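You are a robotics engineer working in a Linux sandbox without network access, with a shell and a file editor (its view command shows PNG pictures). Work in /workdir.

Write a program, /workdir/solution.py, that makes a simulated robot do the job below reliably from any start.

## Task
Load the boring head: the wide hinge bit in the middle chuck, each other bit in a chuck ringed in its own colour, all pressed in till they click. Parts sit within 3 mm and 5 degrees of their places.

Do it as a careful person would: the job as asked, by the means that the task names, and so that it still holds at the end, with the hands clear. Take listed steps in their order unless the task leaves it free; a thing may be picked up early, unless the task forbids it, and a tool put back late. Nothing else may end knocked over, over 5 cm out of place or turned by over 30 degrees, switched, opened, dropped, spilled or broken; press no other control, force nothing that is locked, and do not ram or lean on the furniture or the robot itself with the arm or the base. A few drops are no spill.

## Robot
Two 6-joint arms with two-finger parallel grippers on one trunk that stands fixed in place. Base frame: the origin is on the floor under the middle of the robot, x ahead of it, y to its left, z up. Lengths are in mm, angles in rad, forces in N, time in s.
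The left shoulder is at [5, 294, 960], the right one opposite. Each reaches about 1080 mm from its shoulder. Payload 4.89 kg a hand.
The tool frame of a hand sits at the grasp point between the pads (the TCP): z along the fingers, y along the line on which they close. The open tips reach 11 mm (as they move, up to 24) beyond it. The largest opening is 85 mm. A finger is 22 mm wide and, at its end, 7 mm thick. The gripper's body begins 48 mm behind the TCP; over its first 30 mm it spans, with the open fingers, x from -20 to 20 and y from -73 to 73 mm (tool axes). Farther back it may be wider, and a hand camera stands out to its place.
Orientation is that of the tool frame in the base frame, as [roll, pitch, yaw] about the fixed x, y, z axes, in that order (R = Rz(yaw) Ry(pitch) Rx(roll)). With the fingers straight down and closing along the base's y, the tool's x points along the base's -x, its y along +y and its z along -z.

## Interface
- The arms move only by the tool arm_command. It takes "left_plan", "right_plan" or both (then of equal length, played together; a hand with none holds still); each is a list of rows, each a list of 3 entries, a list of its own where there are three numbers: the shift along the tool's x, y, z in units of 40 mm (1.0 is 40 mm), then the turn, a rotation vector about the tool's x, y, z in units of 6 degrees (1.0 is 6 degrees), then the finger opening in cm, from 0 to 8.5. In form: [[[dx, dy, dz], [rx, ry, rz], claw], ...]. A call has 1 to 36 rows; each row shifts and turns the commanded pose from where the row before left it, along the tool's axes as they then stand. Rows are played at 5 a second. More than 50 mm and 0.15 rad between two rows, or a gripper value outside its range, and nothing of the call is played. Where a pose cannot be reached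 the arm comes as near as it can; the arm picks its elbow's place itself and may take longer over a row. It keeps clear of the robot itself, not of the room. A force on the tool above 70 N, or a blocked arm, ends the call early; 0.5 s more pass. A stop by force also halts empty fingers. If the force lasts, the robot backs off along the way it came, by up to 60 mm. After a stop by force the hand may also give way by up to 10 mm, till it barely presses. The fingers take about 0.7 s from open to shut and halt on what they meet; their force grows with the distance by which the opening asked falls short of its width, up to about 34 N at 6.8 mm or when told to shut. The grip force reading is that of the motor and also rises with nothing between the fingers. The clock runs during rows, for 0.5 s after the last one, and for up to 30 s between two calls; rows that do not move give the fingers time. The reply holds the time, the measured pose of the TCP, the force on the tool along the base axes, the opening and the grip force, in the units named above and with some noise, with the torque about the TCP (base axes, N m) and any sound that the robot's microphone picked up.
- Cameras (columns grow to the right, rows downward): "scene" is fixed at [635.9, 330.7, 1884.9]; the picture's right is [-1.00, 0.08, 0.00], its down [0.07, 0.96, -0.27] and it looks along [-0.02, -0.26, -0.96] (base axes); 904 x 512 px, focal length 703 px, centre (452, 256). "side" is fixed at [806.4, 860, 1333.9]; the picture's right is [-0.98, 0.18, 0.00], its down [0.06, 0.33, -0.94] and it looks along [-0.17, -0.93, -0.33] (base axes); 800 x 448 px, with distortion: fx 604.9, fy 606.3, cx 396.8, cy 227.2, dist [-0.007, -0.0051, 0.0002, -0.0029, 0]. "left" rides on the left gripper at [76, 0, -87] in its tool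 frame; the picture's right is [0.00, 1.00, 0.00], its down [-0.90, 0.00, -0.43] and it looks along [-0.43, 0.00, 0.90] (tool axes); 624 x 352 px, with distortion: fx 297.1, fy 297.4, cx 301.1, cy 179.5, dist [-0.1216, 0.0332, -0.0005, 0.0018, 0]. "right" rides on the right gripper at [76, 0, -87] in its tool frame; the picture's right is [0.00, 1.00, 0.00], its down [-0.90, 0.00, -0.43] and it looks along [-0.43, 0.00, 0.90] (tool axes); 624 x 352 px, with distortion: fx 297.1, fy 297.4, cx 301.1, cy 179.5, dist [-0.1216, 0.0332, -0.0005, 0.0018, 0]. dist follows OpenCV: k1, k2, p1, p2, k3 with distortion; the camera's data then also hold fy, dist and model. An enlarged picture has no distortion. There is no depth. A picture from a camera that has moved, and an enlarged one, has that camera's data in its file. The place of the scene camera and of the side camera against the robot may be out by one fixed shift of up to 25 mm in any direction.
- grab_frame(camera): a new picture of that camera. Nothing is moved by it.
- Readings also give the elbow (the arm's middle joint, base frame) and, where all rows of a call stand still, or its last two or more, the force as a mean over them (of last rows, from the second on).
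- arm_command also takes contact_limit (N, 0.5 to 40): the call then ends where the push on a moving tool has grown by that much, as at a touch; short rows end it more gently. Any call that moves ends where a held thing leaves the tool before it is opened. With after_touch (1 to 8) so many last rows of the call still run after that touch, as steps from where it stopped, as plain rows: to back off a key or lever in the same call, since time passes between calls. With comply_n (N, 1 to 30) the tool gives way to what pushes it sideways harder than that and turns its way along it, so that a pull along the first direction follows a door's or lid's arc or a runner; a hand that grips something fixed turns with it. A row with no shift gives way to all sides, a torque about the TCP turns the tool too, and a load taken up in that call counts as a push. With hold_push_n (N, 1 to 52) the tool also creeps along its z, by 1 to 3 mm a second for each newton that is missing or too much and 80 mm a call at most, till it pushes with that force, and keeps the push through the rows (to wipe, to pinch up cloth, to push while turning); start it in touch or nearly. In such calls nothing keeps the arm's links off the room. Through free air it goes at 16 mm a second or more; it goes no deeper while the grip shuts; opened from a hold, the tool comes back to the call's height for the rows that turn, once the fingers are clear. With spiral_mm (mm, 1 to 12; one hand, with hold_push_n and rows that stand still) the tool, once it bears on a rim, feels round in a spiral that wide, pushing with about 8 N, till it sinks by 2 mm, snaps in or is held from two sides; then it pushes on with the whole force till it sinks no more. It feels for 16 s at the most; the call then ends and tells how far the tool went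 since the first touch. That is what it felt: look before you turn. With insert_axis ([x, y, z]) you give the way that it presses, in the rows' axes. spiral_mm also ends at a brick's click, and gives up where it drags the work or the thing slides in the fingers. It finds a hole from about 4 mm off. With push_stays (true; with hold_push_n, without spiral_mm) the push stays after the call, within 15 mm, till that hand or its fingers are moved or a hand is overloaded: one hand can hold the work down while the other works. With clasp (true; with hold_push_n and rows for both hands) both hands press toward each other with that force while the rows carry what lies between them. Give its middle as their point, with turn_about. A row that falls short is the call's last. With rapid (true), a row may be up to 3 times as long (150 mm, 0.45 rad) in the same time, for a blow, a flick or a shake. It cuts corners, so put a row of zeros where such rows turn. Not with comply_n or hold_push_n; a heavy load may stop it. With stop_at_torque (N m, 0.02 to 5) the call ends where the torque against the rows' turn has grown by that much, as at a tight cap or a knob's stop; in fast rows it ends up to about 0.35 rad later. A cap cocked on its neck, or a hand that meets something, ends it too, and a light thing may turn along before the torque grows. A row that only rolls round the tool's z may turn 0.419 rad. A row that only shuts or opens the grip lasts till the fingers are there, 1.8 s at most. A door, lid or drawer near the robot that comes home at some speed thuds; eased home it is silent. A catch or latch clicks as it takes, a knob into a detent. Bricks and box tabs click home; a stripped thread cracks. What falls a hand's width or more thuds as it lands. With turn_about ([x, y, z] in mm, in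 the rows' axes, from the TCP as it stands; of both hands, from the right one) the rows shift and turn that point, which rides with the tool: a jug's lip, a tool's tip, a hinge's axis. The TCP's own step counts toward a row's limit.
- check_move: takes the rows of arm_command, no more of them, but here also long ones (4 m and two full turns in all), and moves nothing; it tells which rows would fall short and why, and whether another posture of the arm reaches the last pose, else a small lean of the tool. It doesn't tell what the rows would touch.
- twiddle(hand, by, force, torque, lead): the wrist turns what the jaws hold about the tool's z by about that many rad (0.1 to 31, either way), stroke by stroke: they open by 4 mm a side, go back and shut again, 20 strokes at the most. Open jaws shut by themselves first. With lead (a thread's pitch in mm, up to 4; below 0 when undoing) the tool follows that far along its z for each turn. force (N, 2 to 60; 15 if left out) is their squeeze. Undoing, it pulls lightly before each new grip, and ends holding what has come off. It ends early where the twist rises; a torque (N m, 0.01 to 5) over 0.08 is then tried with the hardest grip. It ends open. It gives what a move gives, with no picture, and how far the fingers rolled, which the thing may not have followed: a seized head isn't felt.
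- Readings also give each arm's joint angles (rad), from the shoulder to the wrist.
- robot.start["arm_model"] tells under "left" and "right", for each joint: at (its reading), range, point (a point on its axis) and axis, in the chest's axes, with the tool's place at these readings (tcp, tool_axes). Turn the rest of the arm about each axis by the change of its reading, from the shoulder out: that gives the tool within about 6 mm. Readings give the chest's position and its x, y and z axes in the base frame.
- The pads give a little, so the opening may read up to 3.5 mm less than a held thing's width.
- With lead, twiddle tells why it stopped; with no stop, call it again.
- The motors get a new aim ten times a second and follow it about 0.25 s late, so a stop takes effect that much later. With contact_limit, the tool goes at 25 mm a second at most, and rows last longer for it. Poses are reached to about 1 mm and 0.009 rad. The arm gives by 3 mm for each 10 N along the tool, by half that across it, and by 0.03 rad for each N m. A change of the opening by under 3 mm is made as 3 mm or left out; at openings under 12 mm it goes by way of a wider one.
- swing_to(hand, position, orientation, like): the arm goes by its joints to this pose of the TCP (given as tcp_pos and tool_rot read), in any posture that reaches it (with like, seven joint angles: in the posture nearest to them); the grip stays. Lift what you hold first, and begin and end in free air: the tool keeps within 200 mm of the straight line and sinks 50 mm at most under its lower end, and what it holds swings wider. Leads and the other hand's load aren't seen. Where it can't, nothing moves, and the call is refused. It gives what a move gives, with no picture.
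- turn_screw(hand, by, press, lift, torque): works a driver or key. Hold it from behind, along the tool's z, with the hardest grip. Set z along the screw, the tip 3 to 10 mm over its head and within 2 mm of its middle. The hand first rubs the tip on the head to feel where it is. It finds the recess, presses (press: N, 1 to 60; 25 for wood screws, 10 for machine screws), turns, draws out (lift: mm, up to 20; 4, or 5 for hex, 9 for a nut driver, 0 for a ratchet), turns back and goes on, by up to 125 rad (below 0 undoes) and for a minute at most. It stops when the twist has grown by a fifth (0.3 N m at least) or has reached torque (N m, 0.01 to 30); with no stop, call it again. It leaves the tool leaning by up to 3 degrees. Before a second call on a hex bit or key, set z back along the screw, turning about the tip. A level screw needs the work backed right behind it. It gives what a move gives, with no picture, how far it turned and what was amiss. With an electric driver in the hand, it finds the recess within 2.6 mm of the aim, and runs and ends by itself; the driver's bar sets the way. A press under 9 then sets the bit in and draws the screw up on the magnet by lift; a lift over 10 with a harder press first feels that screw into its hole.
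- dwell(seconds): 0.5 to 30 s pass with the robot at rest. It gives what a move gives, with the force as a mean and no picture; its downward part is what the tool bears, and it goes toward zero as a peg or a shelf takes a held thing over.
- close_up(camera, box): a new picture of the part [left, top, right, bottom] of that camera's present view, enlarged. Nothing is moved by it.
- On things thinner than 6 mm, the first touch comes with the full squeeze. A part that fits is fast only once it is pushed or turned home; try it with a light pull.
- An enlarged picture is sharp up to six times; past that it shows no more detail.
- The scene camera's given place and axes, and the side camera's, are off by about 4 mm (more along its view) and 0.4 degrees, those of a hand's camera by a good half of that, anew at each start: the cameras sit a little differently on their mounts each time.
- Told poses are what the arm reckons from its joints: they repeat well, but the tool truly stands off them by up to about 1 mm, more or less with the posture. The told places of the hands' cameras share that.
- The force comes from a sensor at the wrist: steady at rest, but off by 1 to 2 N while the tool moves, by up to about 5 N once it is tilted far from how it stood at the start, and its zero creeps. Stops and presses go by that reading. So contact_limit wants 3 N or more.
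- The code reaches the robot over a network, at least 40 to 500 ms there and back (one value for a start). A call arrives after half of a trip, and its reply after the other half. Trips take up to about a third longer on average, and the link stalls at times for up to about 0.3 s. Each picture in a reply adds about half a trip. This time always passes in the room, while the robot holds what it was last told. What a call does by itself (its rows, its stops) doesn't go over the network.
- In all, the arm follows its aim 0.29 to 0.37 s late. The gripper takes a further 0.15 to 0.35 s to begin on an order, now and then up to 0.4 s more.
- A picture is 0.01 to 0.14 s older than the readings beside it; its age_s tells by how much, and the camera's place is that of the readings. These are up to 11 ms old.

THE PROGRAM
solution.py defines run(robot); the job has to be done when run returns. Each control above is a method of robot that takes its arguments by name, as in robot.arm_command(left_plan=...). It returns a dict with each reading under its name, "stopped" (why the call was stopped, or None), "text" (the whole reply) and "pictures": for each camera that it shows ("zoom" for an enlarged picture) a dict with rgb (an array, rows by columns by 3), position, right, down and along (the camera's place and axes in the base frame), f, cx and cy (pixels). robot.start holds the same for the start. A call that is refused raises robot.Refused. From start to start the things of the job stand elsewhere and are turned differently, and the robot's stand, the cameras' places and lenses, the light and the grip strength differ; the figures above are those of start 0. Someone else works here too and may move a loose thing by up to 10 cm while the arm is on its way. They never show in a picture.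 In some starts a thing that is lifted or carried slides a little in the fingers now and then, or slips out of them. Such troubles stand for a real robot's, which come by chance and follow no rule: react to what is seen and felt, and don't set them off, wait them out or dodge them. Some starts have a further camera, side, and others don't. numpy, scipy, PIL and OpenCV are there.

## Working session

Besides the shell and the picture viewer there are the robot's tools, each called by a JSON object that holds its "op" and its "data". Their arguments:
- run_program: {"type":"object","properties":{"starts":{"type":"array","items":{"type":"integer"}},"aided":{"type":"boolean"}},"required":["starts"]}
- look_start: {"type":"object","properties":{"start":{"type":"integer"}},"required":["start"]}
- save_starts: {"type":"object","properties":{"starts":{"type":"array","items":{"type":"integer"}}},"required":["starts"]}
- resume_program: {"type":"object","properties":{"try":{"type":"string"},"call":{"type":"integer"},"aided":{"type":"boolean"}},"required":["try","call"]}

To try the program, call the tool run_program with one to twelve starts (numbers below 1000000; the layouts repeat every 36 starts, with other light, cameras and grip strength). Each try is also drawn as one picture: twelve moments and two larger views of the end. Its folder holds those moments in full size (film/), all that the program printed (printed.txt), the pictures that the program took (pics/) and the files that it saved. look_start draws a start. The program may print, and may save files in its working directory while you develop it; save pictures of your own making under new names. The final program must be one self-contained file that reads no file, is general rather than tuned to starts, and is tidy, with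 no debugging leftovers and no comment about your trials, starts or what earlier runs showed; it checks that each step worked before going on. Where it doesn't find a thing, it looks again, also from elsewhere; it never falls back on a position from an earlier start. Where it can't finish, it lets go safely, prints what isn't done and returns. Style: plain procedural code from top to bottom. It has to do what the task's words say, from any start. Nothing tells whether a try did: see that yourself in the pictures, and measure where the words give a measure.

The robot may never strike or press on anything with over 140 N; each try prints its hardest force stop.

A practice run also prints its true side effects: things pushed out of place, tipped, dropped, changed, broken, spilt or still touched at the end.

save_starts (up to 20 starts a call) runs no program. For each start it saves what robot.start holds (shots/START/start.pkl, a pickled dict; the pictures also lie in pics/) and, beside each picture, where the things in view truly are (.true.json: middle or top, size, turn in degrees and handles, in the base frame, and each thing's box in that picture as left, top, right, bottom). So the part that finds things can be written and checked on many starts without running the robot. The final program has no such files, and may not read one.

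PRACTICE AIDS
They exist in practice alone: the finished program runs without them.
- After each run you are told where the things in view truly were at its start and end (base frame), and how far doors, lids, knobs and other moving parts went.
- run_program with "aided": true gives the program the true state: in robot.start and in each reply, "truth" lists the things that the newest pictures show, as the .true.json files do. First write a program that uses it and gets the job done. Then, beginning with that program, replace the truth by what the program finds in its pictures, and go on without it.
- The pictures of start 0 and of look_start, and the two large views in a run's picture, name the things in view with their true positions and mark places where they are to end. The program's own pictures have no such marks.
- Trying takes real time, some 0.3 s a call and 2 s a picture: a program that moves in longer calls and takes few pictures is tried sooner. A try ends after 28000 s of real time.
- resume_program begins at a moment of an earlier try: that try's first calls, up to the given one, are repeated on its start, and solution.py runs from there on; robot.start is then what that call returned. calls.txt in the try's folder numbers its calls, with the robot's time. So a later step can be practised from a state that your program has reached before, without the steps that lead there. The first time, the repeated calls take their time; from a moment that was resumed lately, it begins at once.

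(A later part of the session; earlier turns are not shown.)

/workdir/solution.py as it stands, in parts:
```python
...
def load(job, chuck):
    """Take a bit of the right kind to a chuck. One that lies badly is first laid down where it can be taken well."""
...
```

View /workdir/dev/m.jpg

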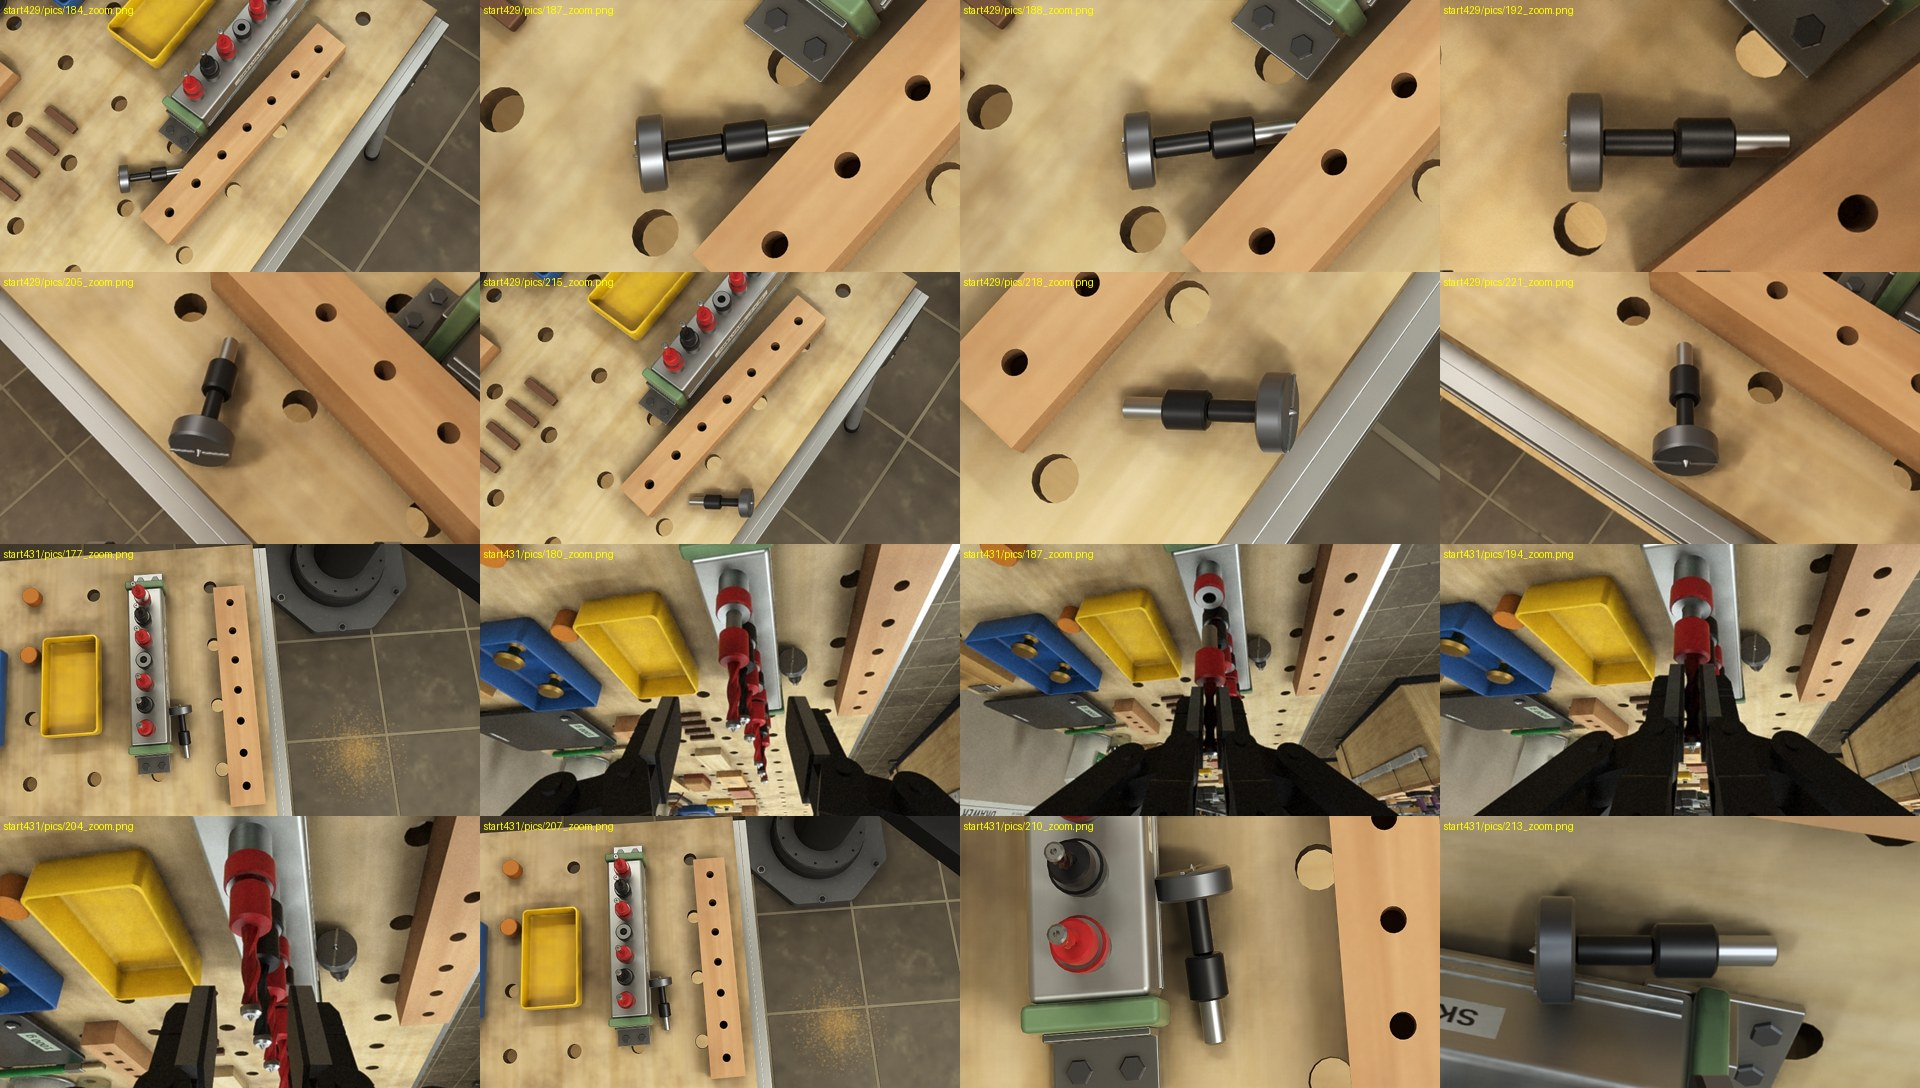

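{"op": "run_program", "data": {"starts": [436,437,438,439,440,441,442,443,444,445,446,447]}}

```text
start 436: the program ran to its end; ended at 452 s after 202 calls; force stops 0; side effects: none; picture: runs/063_start436/film.png
truly, at the start (base frame, mm): red dowel bit middle [708.0, 213.0, 949.0], turned -42.0 degrees; black dowel bit middle [615.0, 111.0, 949.0], turned -42.0 degrees; red dowel bit middle [677.0, 179.0, 949.0], turned -42.0 degrees; hinge bit middle [813.0, 250.0, 912.0], turned 164.0 degrees; red dowel bit middle [584.0, 77.0, 949.0], turned -42.0 degrees; black dowel bit middle [738.0, 247.0, 949.0], turned -42.0 degrees; red dowel bit middle [646.0, 145.0, 949.0], turned -42.0 degrees; bit block middle [677.0, 179.0, 915.0], turned -132.0 degrees
truly, at the end (base frame, mm): red dowel bit middle [682.0, 31.0, 1007.0], turned -1.0 degrees; black dowel bit middle [795.0, 144.0, 1007.0], turned 4.0 degrees; red dowel bit middle [727.0, 76.0, 1007.0], turned -45.0 degrees; hinge bit middle [749.0, 99.0, 1006.0], turned -150.0 degrees; red dowel bit middle [817.0, 167.0, 1007.0], turned -33.0 degrees; black dowel bit middle [704.0, 54.0, 1007.0], turned 48.0 degrees; red dowel bit middle [772.0, 122.0, 1007.0], turned 9.0 degrees
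All the bits have clicked in.

start 437: the program ran to its end; ended at 437 s after 205 calls; force stops 0; side effects: none; picture: runs/063_start437/film.png
truly, at the start (base frame, mm): red dowel bit middle [762.0, 142.0, 949.0], turned -44.0 degrees; black dowel bit middle [666.0, 42.0, 949.0], turned -44.0 degrees; red dowel bit middle [730.0, 109.0, 949.0], turned -44.0 degrees; hinge bit middle [902.0, 248.0, 912.0], turned 124.0 degrees; red dowel bit middle [634.0, 9.0, 949.0], turned -44.0 degrees; black dowel bit middle [794.0, 175.0, 949.0], turned -44.0 degrees; red dowel bit middle [698.0, 76.0, 949.0], turned -44.0 degrees; bit block middle [730.0, 109.0, 915.0], turned -134.0 degrees
truly, at the end (base frame, mm): red dowel bit middle [752.0, -40.0, 1007.0], turned -2.0 degrees; black dowel bit middle [865.0, 74.0, 1007.0], turned 2.0 degrees; red dowel bit middle [797.0, 5.0, 1007.0], turned -55.0 degrees; hinge bit middle [820.0, 28.0, 1006.0], turned 166.0 degrees; red dowel bit middle [888.0, 96.0, 1007.0], turned -35.0 degrees; black dowel bit middle [775.0, -17.0, 1006.0], turned 43.0 degrees; red dowel bit middle [843.0, 51.0, 1007.0], turned -4.0 degrees
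All the bits have clicked in.

start 438: the program ran to its end; ended at 374 s after 188 calls; force stops 0; side effects: none; picture: runs/063_start438/film.png
truly, at the start (base frame, mm): red dowel bit middle [783.0, 111.0, 949.0], turned -55.0 degrees; black dowel bit middle [670.0, 32.0, 949.0], turned -55.0 degrees; red dowel bit middle [746.0, 85.0, 949.0], turned -55.0 degrees; hinge bit middle [855.0, 224.0, 912.0], turned 160.0 degrees; red dowel bit middle [633.0, 5.0, 949.0], turned -55.0 degrees; black dowel bit middle [821.0, 138.0, 949.0], turned -55.0 degrees; red dowel bit middle [708.0, 58.0, 949.0], turned -55.0 degrees
truly, at the end (base frame, mm): red dowel bit middle [717.0, -75.0, 1007.0], turned -55.0 degrees; black dowel bit middle [830.0, 38.0, 1006.0], turned -43.0 degrees; red dowel bit middle [762.0, -29.0, 1007.0], turned -59.0 degrees; hinge bit middle [785.0, -7.0, 1006.0], turned -162.0 degrees; red dowel bit middle [853.0, 61.0, 1007.0], turned -54.0 degrees; black dowel bit middle [739.0, -52.0, 1007.0], turned -60.0 degrees; red dowel bit middle [807.0, 16.0, 1007.0], turned -43.0 degrees
All the bits have clicked in.

start 439: the program ran to its end; ended at 417 s after 200 calls; force stops 0; side effects: none; picture: runs/063_start439/film.png
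truly, at the start (base frame, mm): red dowel bit middle [813.0, 218.0, 949.0], turned -43.0 degrees; black dowel bit middle [718.0, 118.0, 949.0], turned -43.0 degrees; red dowel bit middle [781.0, 185.0, 949.0], turned -43.0 degrees; hinge bit middle [862.0, 366.0, 912.0], turned 143.0 degrees; red dowel bit middle [686.0, 85.0, 949.0], turned -43.0 degrees; black dowel bit middle [844.0, 252.0, 949.0], turned -43.0 degrees; red dowel bit middle [749.0, 151.0, 949.0], turned -43.0 degrees
truly, at the end (base frame, mm): red dowel bit middle [717.0, -4.0, 1007.0], turned -7.0 degrees; black dowel bit middle [830.0, 109.0, 1007.0], turned 11.0 degrees; red dowel bit middle [762.0, 41.0, 1007.0], turned -49.0 degrees; hinge bit middle [785.0, 64.0, 1006.0], turned -137.0 degrees; red dowel bit middle [853.0, 131.0, 1007.0], turned -34.0 degrees; black dowel bit middle [739.0, 18.0, 1007.0], turned 45.0 degrees; red dowel bit middle [807.0, 87.0, 1007.0], turned 3.0 degrees
All the bits have clicked in.

start 440: the program ran to its end; ended at 387 s after 199 calls; force stops 0; side effects: none; picture: runs/063_start440/film.png
truly, at the start (base frame, mm): red dowel bit middle [682.0, 118.0, 949.0], turned -48.0 degrees; black dowel bit middle [579.0, 26.0, 949.0], turned -48.0 degrees; red dowel bit middle [648.0, 87.0, 949.0], turned -48.0 degrees; hinge bit middle [744.0, 228.0, 912.0], turned 124.0 degrees; red dowel bit middle [545.0, -5.0, 949.0], turned -48.0 degrees; black dowel bit middle [716.0, 149.0, 949.0], turned -48.0 degrees; red dowel bit middle [613.0, 57.0, 949.0], turned -48.0 degrees; bit block middle [648.0, 87.0, 915.0], turned -138.0 degrees
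truly, at the end (base frame, mm): red dowel bit middle [611.0, -110.0, 1007.0], turned -40.0 degrees; black dowel bit middle [724.0, 3.0, 1007.0], turned -41.0 degrees; red dowel bit middle [656.0, -65.0, 1007.0], turned -56.0 degrees; hinge bit middle [678.0, -42.0, 1006.0], turned -164.0 degrees; red dowel bit middle [747.0, 26.0, 1007.0], turned -53.0 degrees; black dowel bit middle [633.0, -87.0, 1007.0], turned -58.0 degrees; red dowel bit middle [701.0, -19.0, 1007.0], turned -43.0 degrees
All the bits have clicked in.

start 441: the program ran to its end; ended at 436 s after 202 calls; force stops 0; side effects: none; picture: runs/063_start441/film.png
truly, at the start (base frame, mm): red dowel bit middle [771.0, 114.0, 949.0], turned -41.0 degrees; black dowel bit middle [681.0, 10.0, 949.0], turned -41.0 degrees; red dowel bit middle [741.0, 80.0, 949.0], turned -41.0 degrees; hinge bit middle [863.0, 208.0, 912.0], turned 147.0 degrees; red dowel bit middle [651.0, -25.0, 949.0], turned -41.0 degrees; black dowel bit middle [801.0, 149.0, 949.0], turned -41.0 degrees; red dowel bit middle [711.0, 45.0, 949.0], turned -41.0 degrees; bit block middle [741.0, 80.0, 915.0], turned -131.0 degrees
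truly, at the end (base frame, mm): red dowel bit middle [681.0, -110.0, 1007.0], turned -35.0 degrees; black dowel bit middle [795.0, 3.0, 1007.0], turned -31.0 degrees; red dowel bit middle [727.0, -65.0, 1007.0], turned -50.0 degrees; hinge bit middle [749.0, -43.0, 1006.0], turned -103.0 degrees; red dowel bit middle [817.0, 25.0, 1007.0], turned -45.0 degrees; black dowel bit middle [704.0, -88.0, 1007.0], turned -56.0 degrees; red dowel bit middle [772.0, -20.0, 1007.0], turned -35.0 degrees
All the bits have clicked in.

start 442: the program ran to its end; ended at 378 s after 189 calls; force stops 0; side effects: none; picture: runs/063_start442/film.png
truly, at the start (base frame, mm): red dowel bit middle [667.0, 104.0, 949.0], turned -44.0 degrees; black dowel bit middle [572.0, 5.0, 949.0], turned -44.0 degrees; red dowel bit middle [635.0, 71.0, 949.0], turned -44.0 degrees; hinge bit middle [787.0, 219.0, 912.0], turned -165.0 degrees; red dowel bit middle [540.0, -28.0, 949.0], turned -44.0 degrees; black dowel bit middle [699.0, 137.0, 949.0], turned -44.0 degrees; red dowel bit middle [603.0, 38.0, 949.0], turned -44.0 degrees; bit block middle [635.0, 71.0, 915.0], turned -134.0 degrees
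truly, at the end (base frame, mm): red dowel bit middle [646.0, -75.0, 1007.0], turned -41.0 degrees; black dowel bit middle [759.0, 38.0, 1007.0], turned -39.0 degrees; red dowel bit middle [691.0, -30.0, 1007.0], turned -49.0 degrees; hinge bit middle [714.0, -7.0, 1006.0], turned -160.0 degrees; red dowel bit middle [782.0, 61.0, 1007.0], turned -42.0 degrees; black dowel bit middle [668.0, -52.0, 1007.0], turned -52.0 degrees; red dowel bit middle [736.0, 16.0, 1007.0], turned -38.0 degrees
All the bits have clicked in.

start 443: the program ran to its end; ended at 414 s after 198 calls; force stops 0; side effects: none; picture: runs/063_start443/film.png
truly, at the start (base frame, mm): red dowel bit middle [652.0, 109.0, 949.0], turned -47.0 degrees; black dowel bit middle [552.0, 14.0, 949.0], turned -47.0 degrees; red dowel bit middle [619.0, 77.0, 949.0], turned -47.0 degrees; hinge bit middle [719.0, 223.0, 912.0], turned 135.0 degrees; red dowel bit middle [519.0, -18.0, 949.0], turned -47.0 degrees; black dowel bit middle [685.0, 140.0, 949.0], turned -47.0 degrees; red dowel bit middle [585.0, 45.0, 949.0], turned -47.0 degrees; bench dog middle [720.0, -265.0, 898.0], turned -45.0 degrees; bench dog middle [788.0, -197.0, 898.0], turned -45.0 degrees; yellow parts tray middle [778.0, -113.0, 917.0], turned 45.0 degrees; bit block middle [619.0, 77.0, 915.0], turned -137.0 degrees
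truly, at the end (base frame, mm): red dowel bit middle [611.0, -110.0, 1007.0], turned -37.0 degrees; black dowel bit middle [724.0, 3.0, 1007.0], turned -40.0 degrees; red dowel bit middle [656.0, -65.0, 1007.0], turned -54.0 degrees; hinge bit middle [679.0, -42.0, 1006.0], turned -132.0 degrees; red dowel bit middle [747.0, 26.0, 1007.0], turned -50.0 degrees; black dowel bit middle [633.0, -88.0, 1007.0], turned -66.0 degrees; red dowel bit middle [701.0, -20.0, 1007.0], turned -40.0 degrees
All the bits have clicked in.

start 444: the program ran to its end; ended at 433 s after 201 calls; force stops 0; side effects: none; picture: runs/063_start444/film.png
truly, at the start (base frame, mm): red dowel bit middle [702.0, 158.0, 949.0], turned -44.0 degrees; black dowel bit middle [606.0, 59.0, 949.0], turned -44.0 degrees; red dowel bit middle [670.0, 125.0, 949.0], turned -44.0 degrees; hinge bit middle [764.0, 120.0, 912.0], turned 31.0 degrees; red dowel bit middle [574.0, 26.0, 949.0], turned -44.0 degrees; black dowel bit middle [734.0, 191.0, 949.0], turned -44.0 degrees; red dowel bit middle [638.0, 92.0, 949.0], turned -44.0 degrees; bit block middle [670.0, 125.0, 915.0], turned -134.0 degrees
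truly, at the end (base frame, mm): red dowel bit middle [646.0, -75.0, 1007.0], turned -41.0 degrees; black dowel bit middle [760.0, 38.0, 1007.0], turned -36.0 degrees; red dowel bit middle [691.0, -30.0, 1007.0], turned -58.0 degrees; hinge bit middle [714.0, -7.0, 1006.0], turned -169.0 degrees; red dowel bit middle [782.0, 61.0, 1007.0], turned -46.0 degrees; black dowel bit middle [669.0, -53.0, 1007.0], turned -54.0 degrees; red dowel bit middle [737.0, 15.0, 1007.0], turned -37.0 degrees
All the bits have clicked in.

start 445: the program ran to its end; ended at 502 s after 211 calls; force stops 0; side effects: none; picture: runs/063_start445/film.png
truly, at the start (base frame, mm): red dowel bit middle [786.0, 18.0, 949.0], turned -46.0 degrees; black dowel bit middle [687.0, -78.0, 949.0], turned -46.0 degrees; red dowel bit middle [753.0, -14.0, 949.0], turned -46.0 degrees; hinge bit middle [811.0, -30.0, 912.0], turned 162.0 degrees; red dowel bit middle [654.0, -110.0, 949.0], turned -46.0 degrees; black dowel bit middle [819.0, 50.0, 949.0], turned -46.0 degrees; red dowel bit middle [720.0, -46.0, 949.0], turned -46.0 degrees
truly, at the end (base frame, mm): red dowel bit middle [752.0, -181.0, 1007.0], turned -35.0 degrees; black dowel bit middle [865.0, -67.0, 1007.0], turned -30.0 degrees; red dowel bit middle [797.0, -135.0, 1007.0], turned -56.0 degrees; hinge bit middle [820.0, -113.0, 1006.0], turned -150.0 degrees; red dowel bit middle [888.0, -45.0, 1007.0], turned -48.0 degrees; black dowel bit middle [775.0, -158.0, 1007.0], turned -55.0 degrees; red dowel bit middle [843.0, -90.0, 1007.0], turned -34.0 degrees
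All the bits have clicked in.

start 446: the program ran to its end; ended at 377 s after 193 calls; force stops 0; side effects: none; picture: runs/063_start446/film.png
truly, at the start (base frame, mm): red dowel bit middle [743.0, 89.0, 949.0], turned -45.0 degrees; black dowel bit middle [646.0, -8.0, 949.0], turned -45.0 degrees; red dowel bit middle [711.0, 57.0, 949.0], turned -45.0 degrees; hinge bit middle [825.0, 215.0, 912.0], turned 41.0 degrees; red dowel bit middle [613.0, -41.0, 949.0], turned -45.0 degrees; black dowel bit middle [776.0, 122.0, 949.0], turned -45.0 degrees; red dowel bit middle [678.0, 24.0, 949.0], turned -45.0 degrees; bench dog middle [755.0, -301.0, 898.0], turned -45.0 degrees; yellow parts tray middle [813.0, -148.0, 917.0], turned 45.0 degrees; bench dog middle [823.0, -233.0, 898.0], turned -45.0 degrees; bit block middle [711.0, 57.0, 915.0], turned -135.0 degrees
truly, at the end (base frame, mm): red dowel bit middle [646.0, -146.0, 1007.0], turned -37.0 degrees; black dowel bit middle [759.0, -32.0, 1007.0], turned -33.0 degrees; red dowel bit middle [691.0, -100.0, 1007.0], turned -55.0 degrees; hinge bit middle [715.0, -78.0, 1006.0], turned -137.0 degrees; red dowel bit middle [782.0, -10.0, 1007.0], turned -49.0 degrees; black dowel bit middle [669.0, -123.0, 1007.0], turned -52.0 degrees; red dowel bit middle [737.0, -55.0, 1006.0], turned -34.0 degrees
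All the bits have clicked in.

start 447: the program ran to its end; ended at 432 s after 194 calls; force stops 0; side effects: none; picture: runs/063_start447/film.png
truly, at the start (base frame, mm): red dowel bit middle [750.0, 171.0, 949.0], turned -41.0 degrees; black dowel bit middle [659.0, 67.0, 949.0], turned -41.0 degrees; red dowel bit middle [720.0, 136.0, 949.0], turned -41.0 degrees; hinge bit middle [885.0, 276.0, 912.0], turned -127.0 degrees; red dowel bit middle [629.0, 32.0, 949.0], turned -41.0 degrees; black dowel bit middle [780.0, 205.0, 949.0], turned -41.0 degrees; red dowel bit middle [689.0, 101.0, 949.0], turned -41.0 degrees; bit block middle [720.0, 136.0, 915.0], turned -131.0 degrees
truly, at the end (base frame, mm): red dowel bit middle [717.0, -4.0, 1007.0], turned 7.0 degrees; black dowel bit middle [830.0, 109.0, 1007.0], turned 15.0 degrees; red dowel bit middle [762.0, 41.0, 1007.0], turned -54.0 degrees; hinge bit middle [785.0, 64.0, 1006.0], turned -170.0 degrees; red dowel bit middle [852.0, 132.0, 1007.0], turned -27.0 degrees; black dowel bit middle [739.0, 19.0, 1007.0], turned 47.0 degrees; red dowel bit middle [807.0, 87.0, 1007.0], turned 14.0 degrees
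All the bits have clicked in.
```

```bash
cd /workdir; cmp solution.py dev/final_v62.py && cmp solution.py runs/063_start447/solution.py && echo same; grep -n -E "open\(|pickle|truth|imwrite|\.save|import |print\(" solution.py; python3 -m pyflakes solution.py 2>&1 | head; awk 'length>120' solution.py | wc -l; cat runs/063_start*/printed.txt | sort | uniq -c
python3 - <<'E'
from PIL import Image, ImageDraw
import glob, json
W,H=480,272
im=Image.new('RGB',(W*4,H*3))
for i,d in enumerate(sorted(glob.glob('runs/063_start*'))):
    # last enlarged scene-camera picture of the rack and head
    cand=[]
    for j in sorted(glob.glob(d+'/pics/*_zoom.json')):
        c=json.load(open(j))
        if c['position'][2]>1500: cand.append(j)
    p=cand[0].replace('.json','.png')
    a=Image.open(p).convert('RGB').resize((W,H)); ImageDraw.Draw(a).text((4,4),p[9:],fill='yellow'); im.paste(a,((i%4)*W,(i//4)*H))
im.save('dev/m.jpg',quality=90)
E
```

```text
same
7:from types import SimpleNamespace
9:import cv2
10:import numpy as np
11:from scipy import ndimage
12:from scipy.spatial.transform import Rotation
1470:        print("Trouble:", trouble)
1485:    print("Not done: no bit has clicked into chucks %s." % missing if missing else "All the bits have clicked in.")
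python3.13: No module named pyflakes
0
     12 All the bits have clicked in.
```

View /workdir/runs/063_start447/film.png

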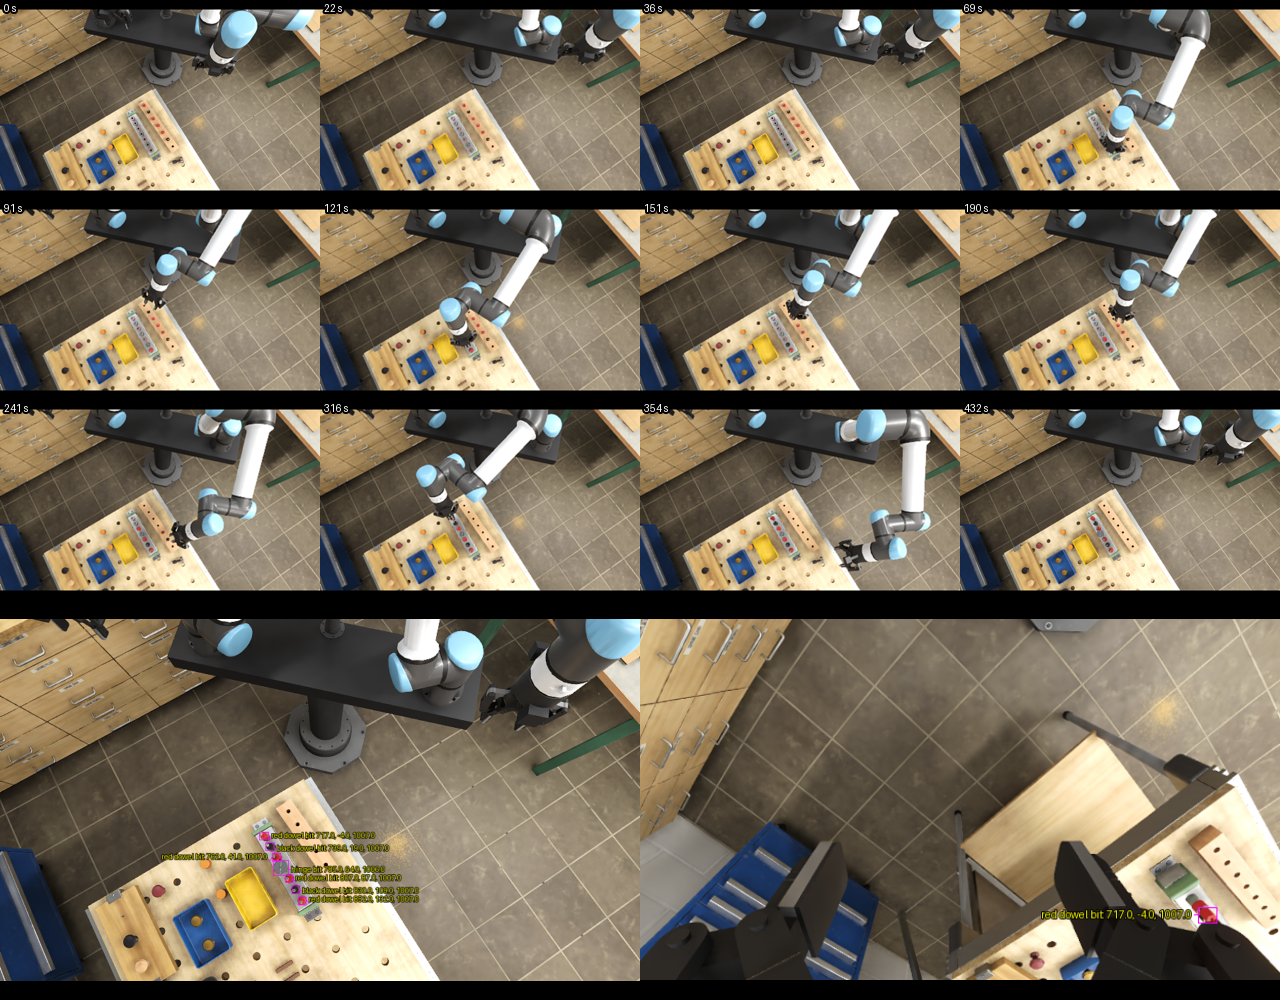

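View /workdir/dev/m.jpg

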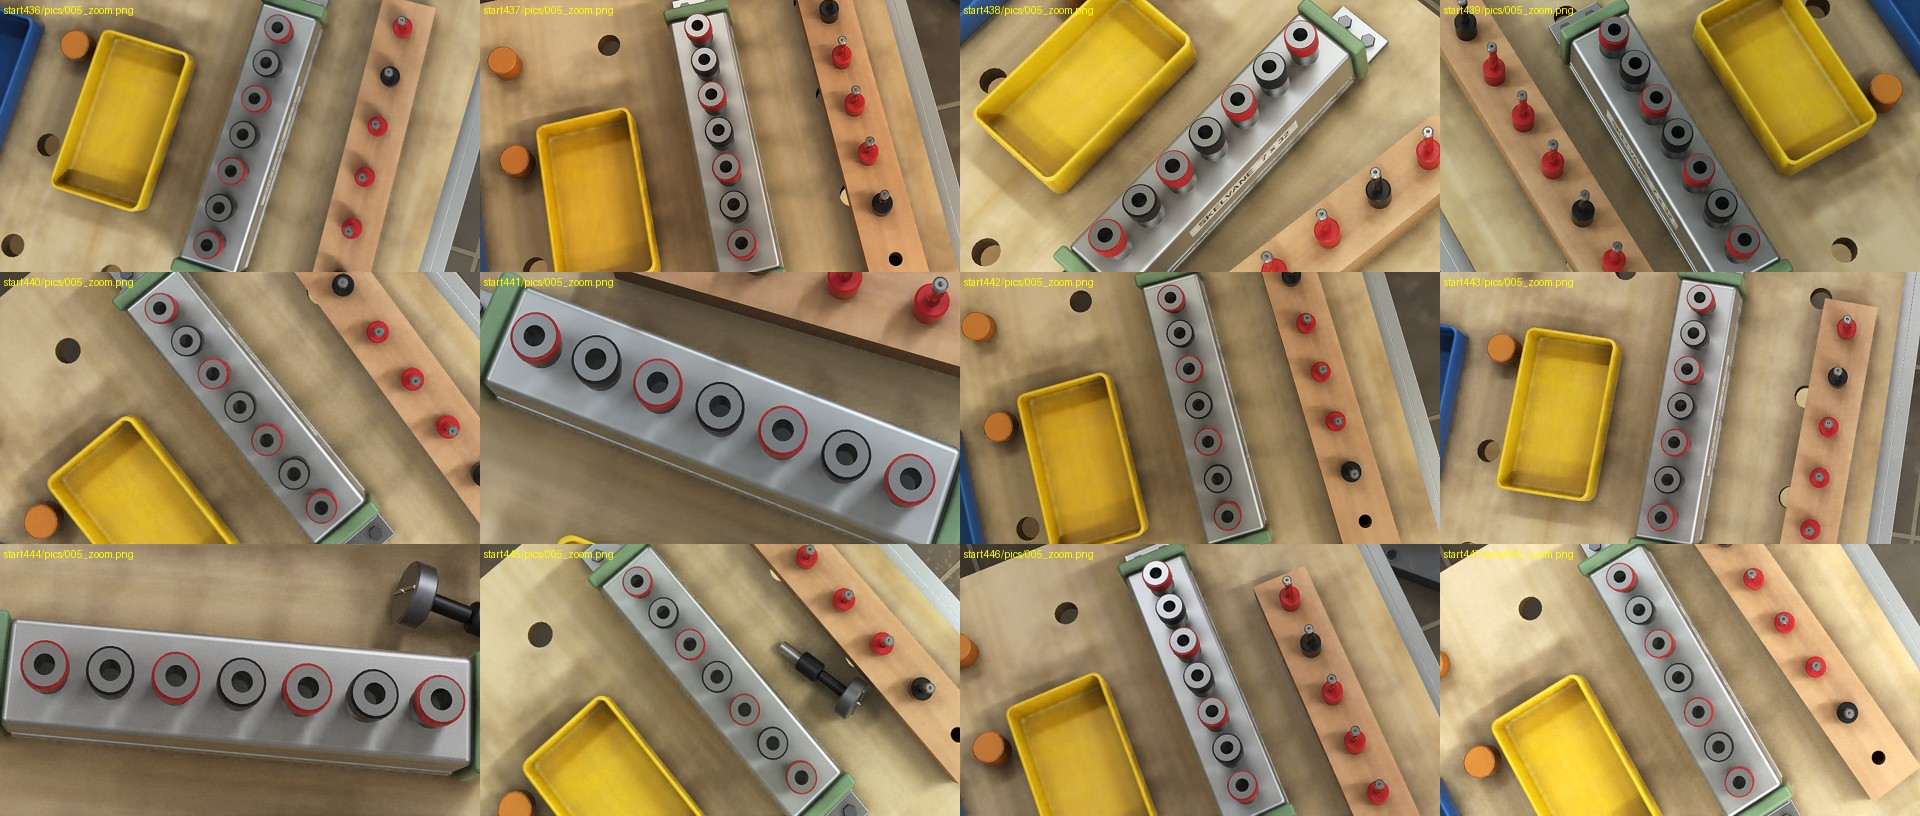

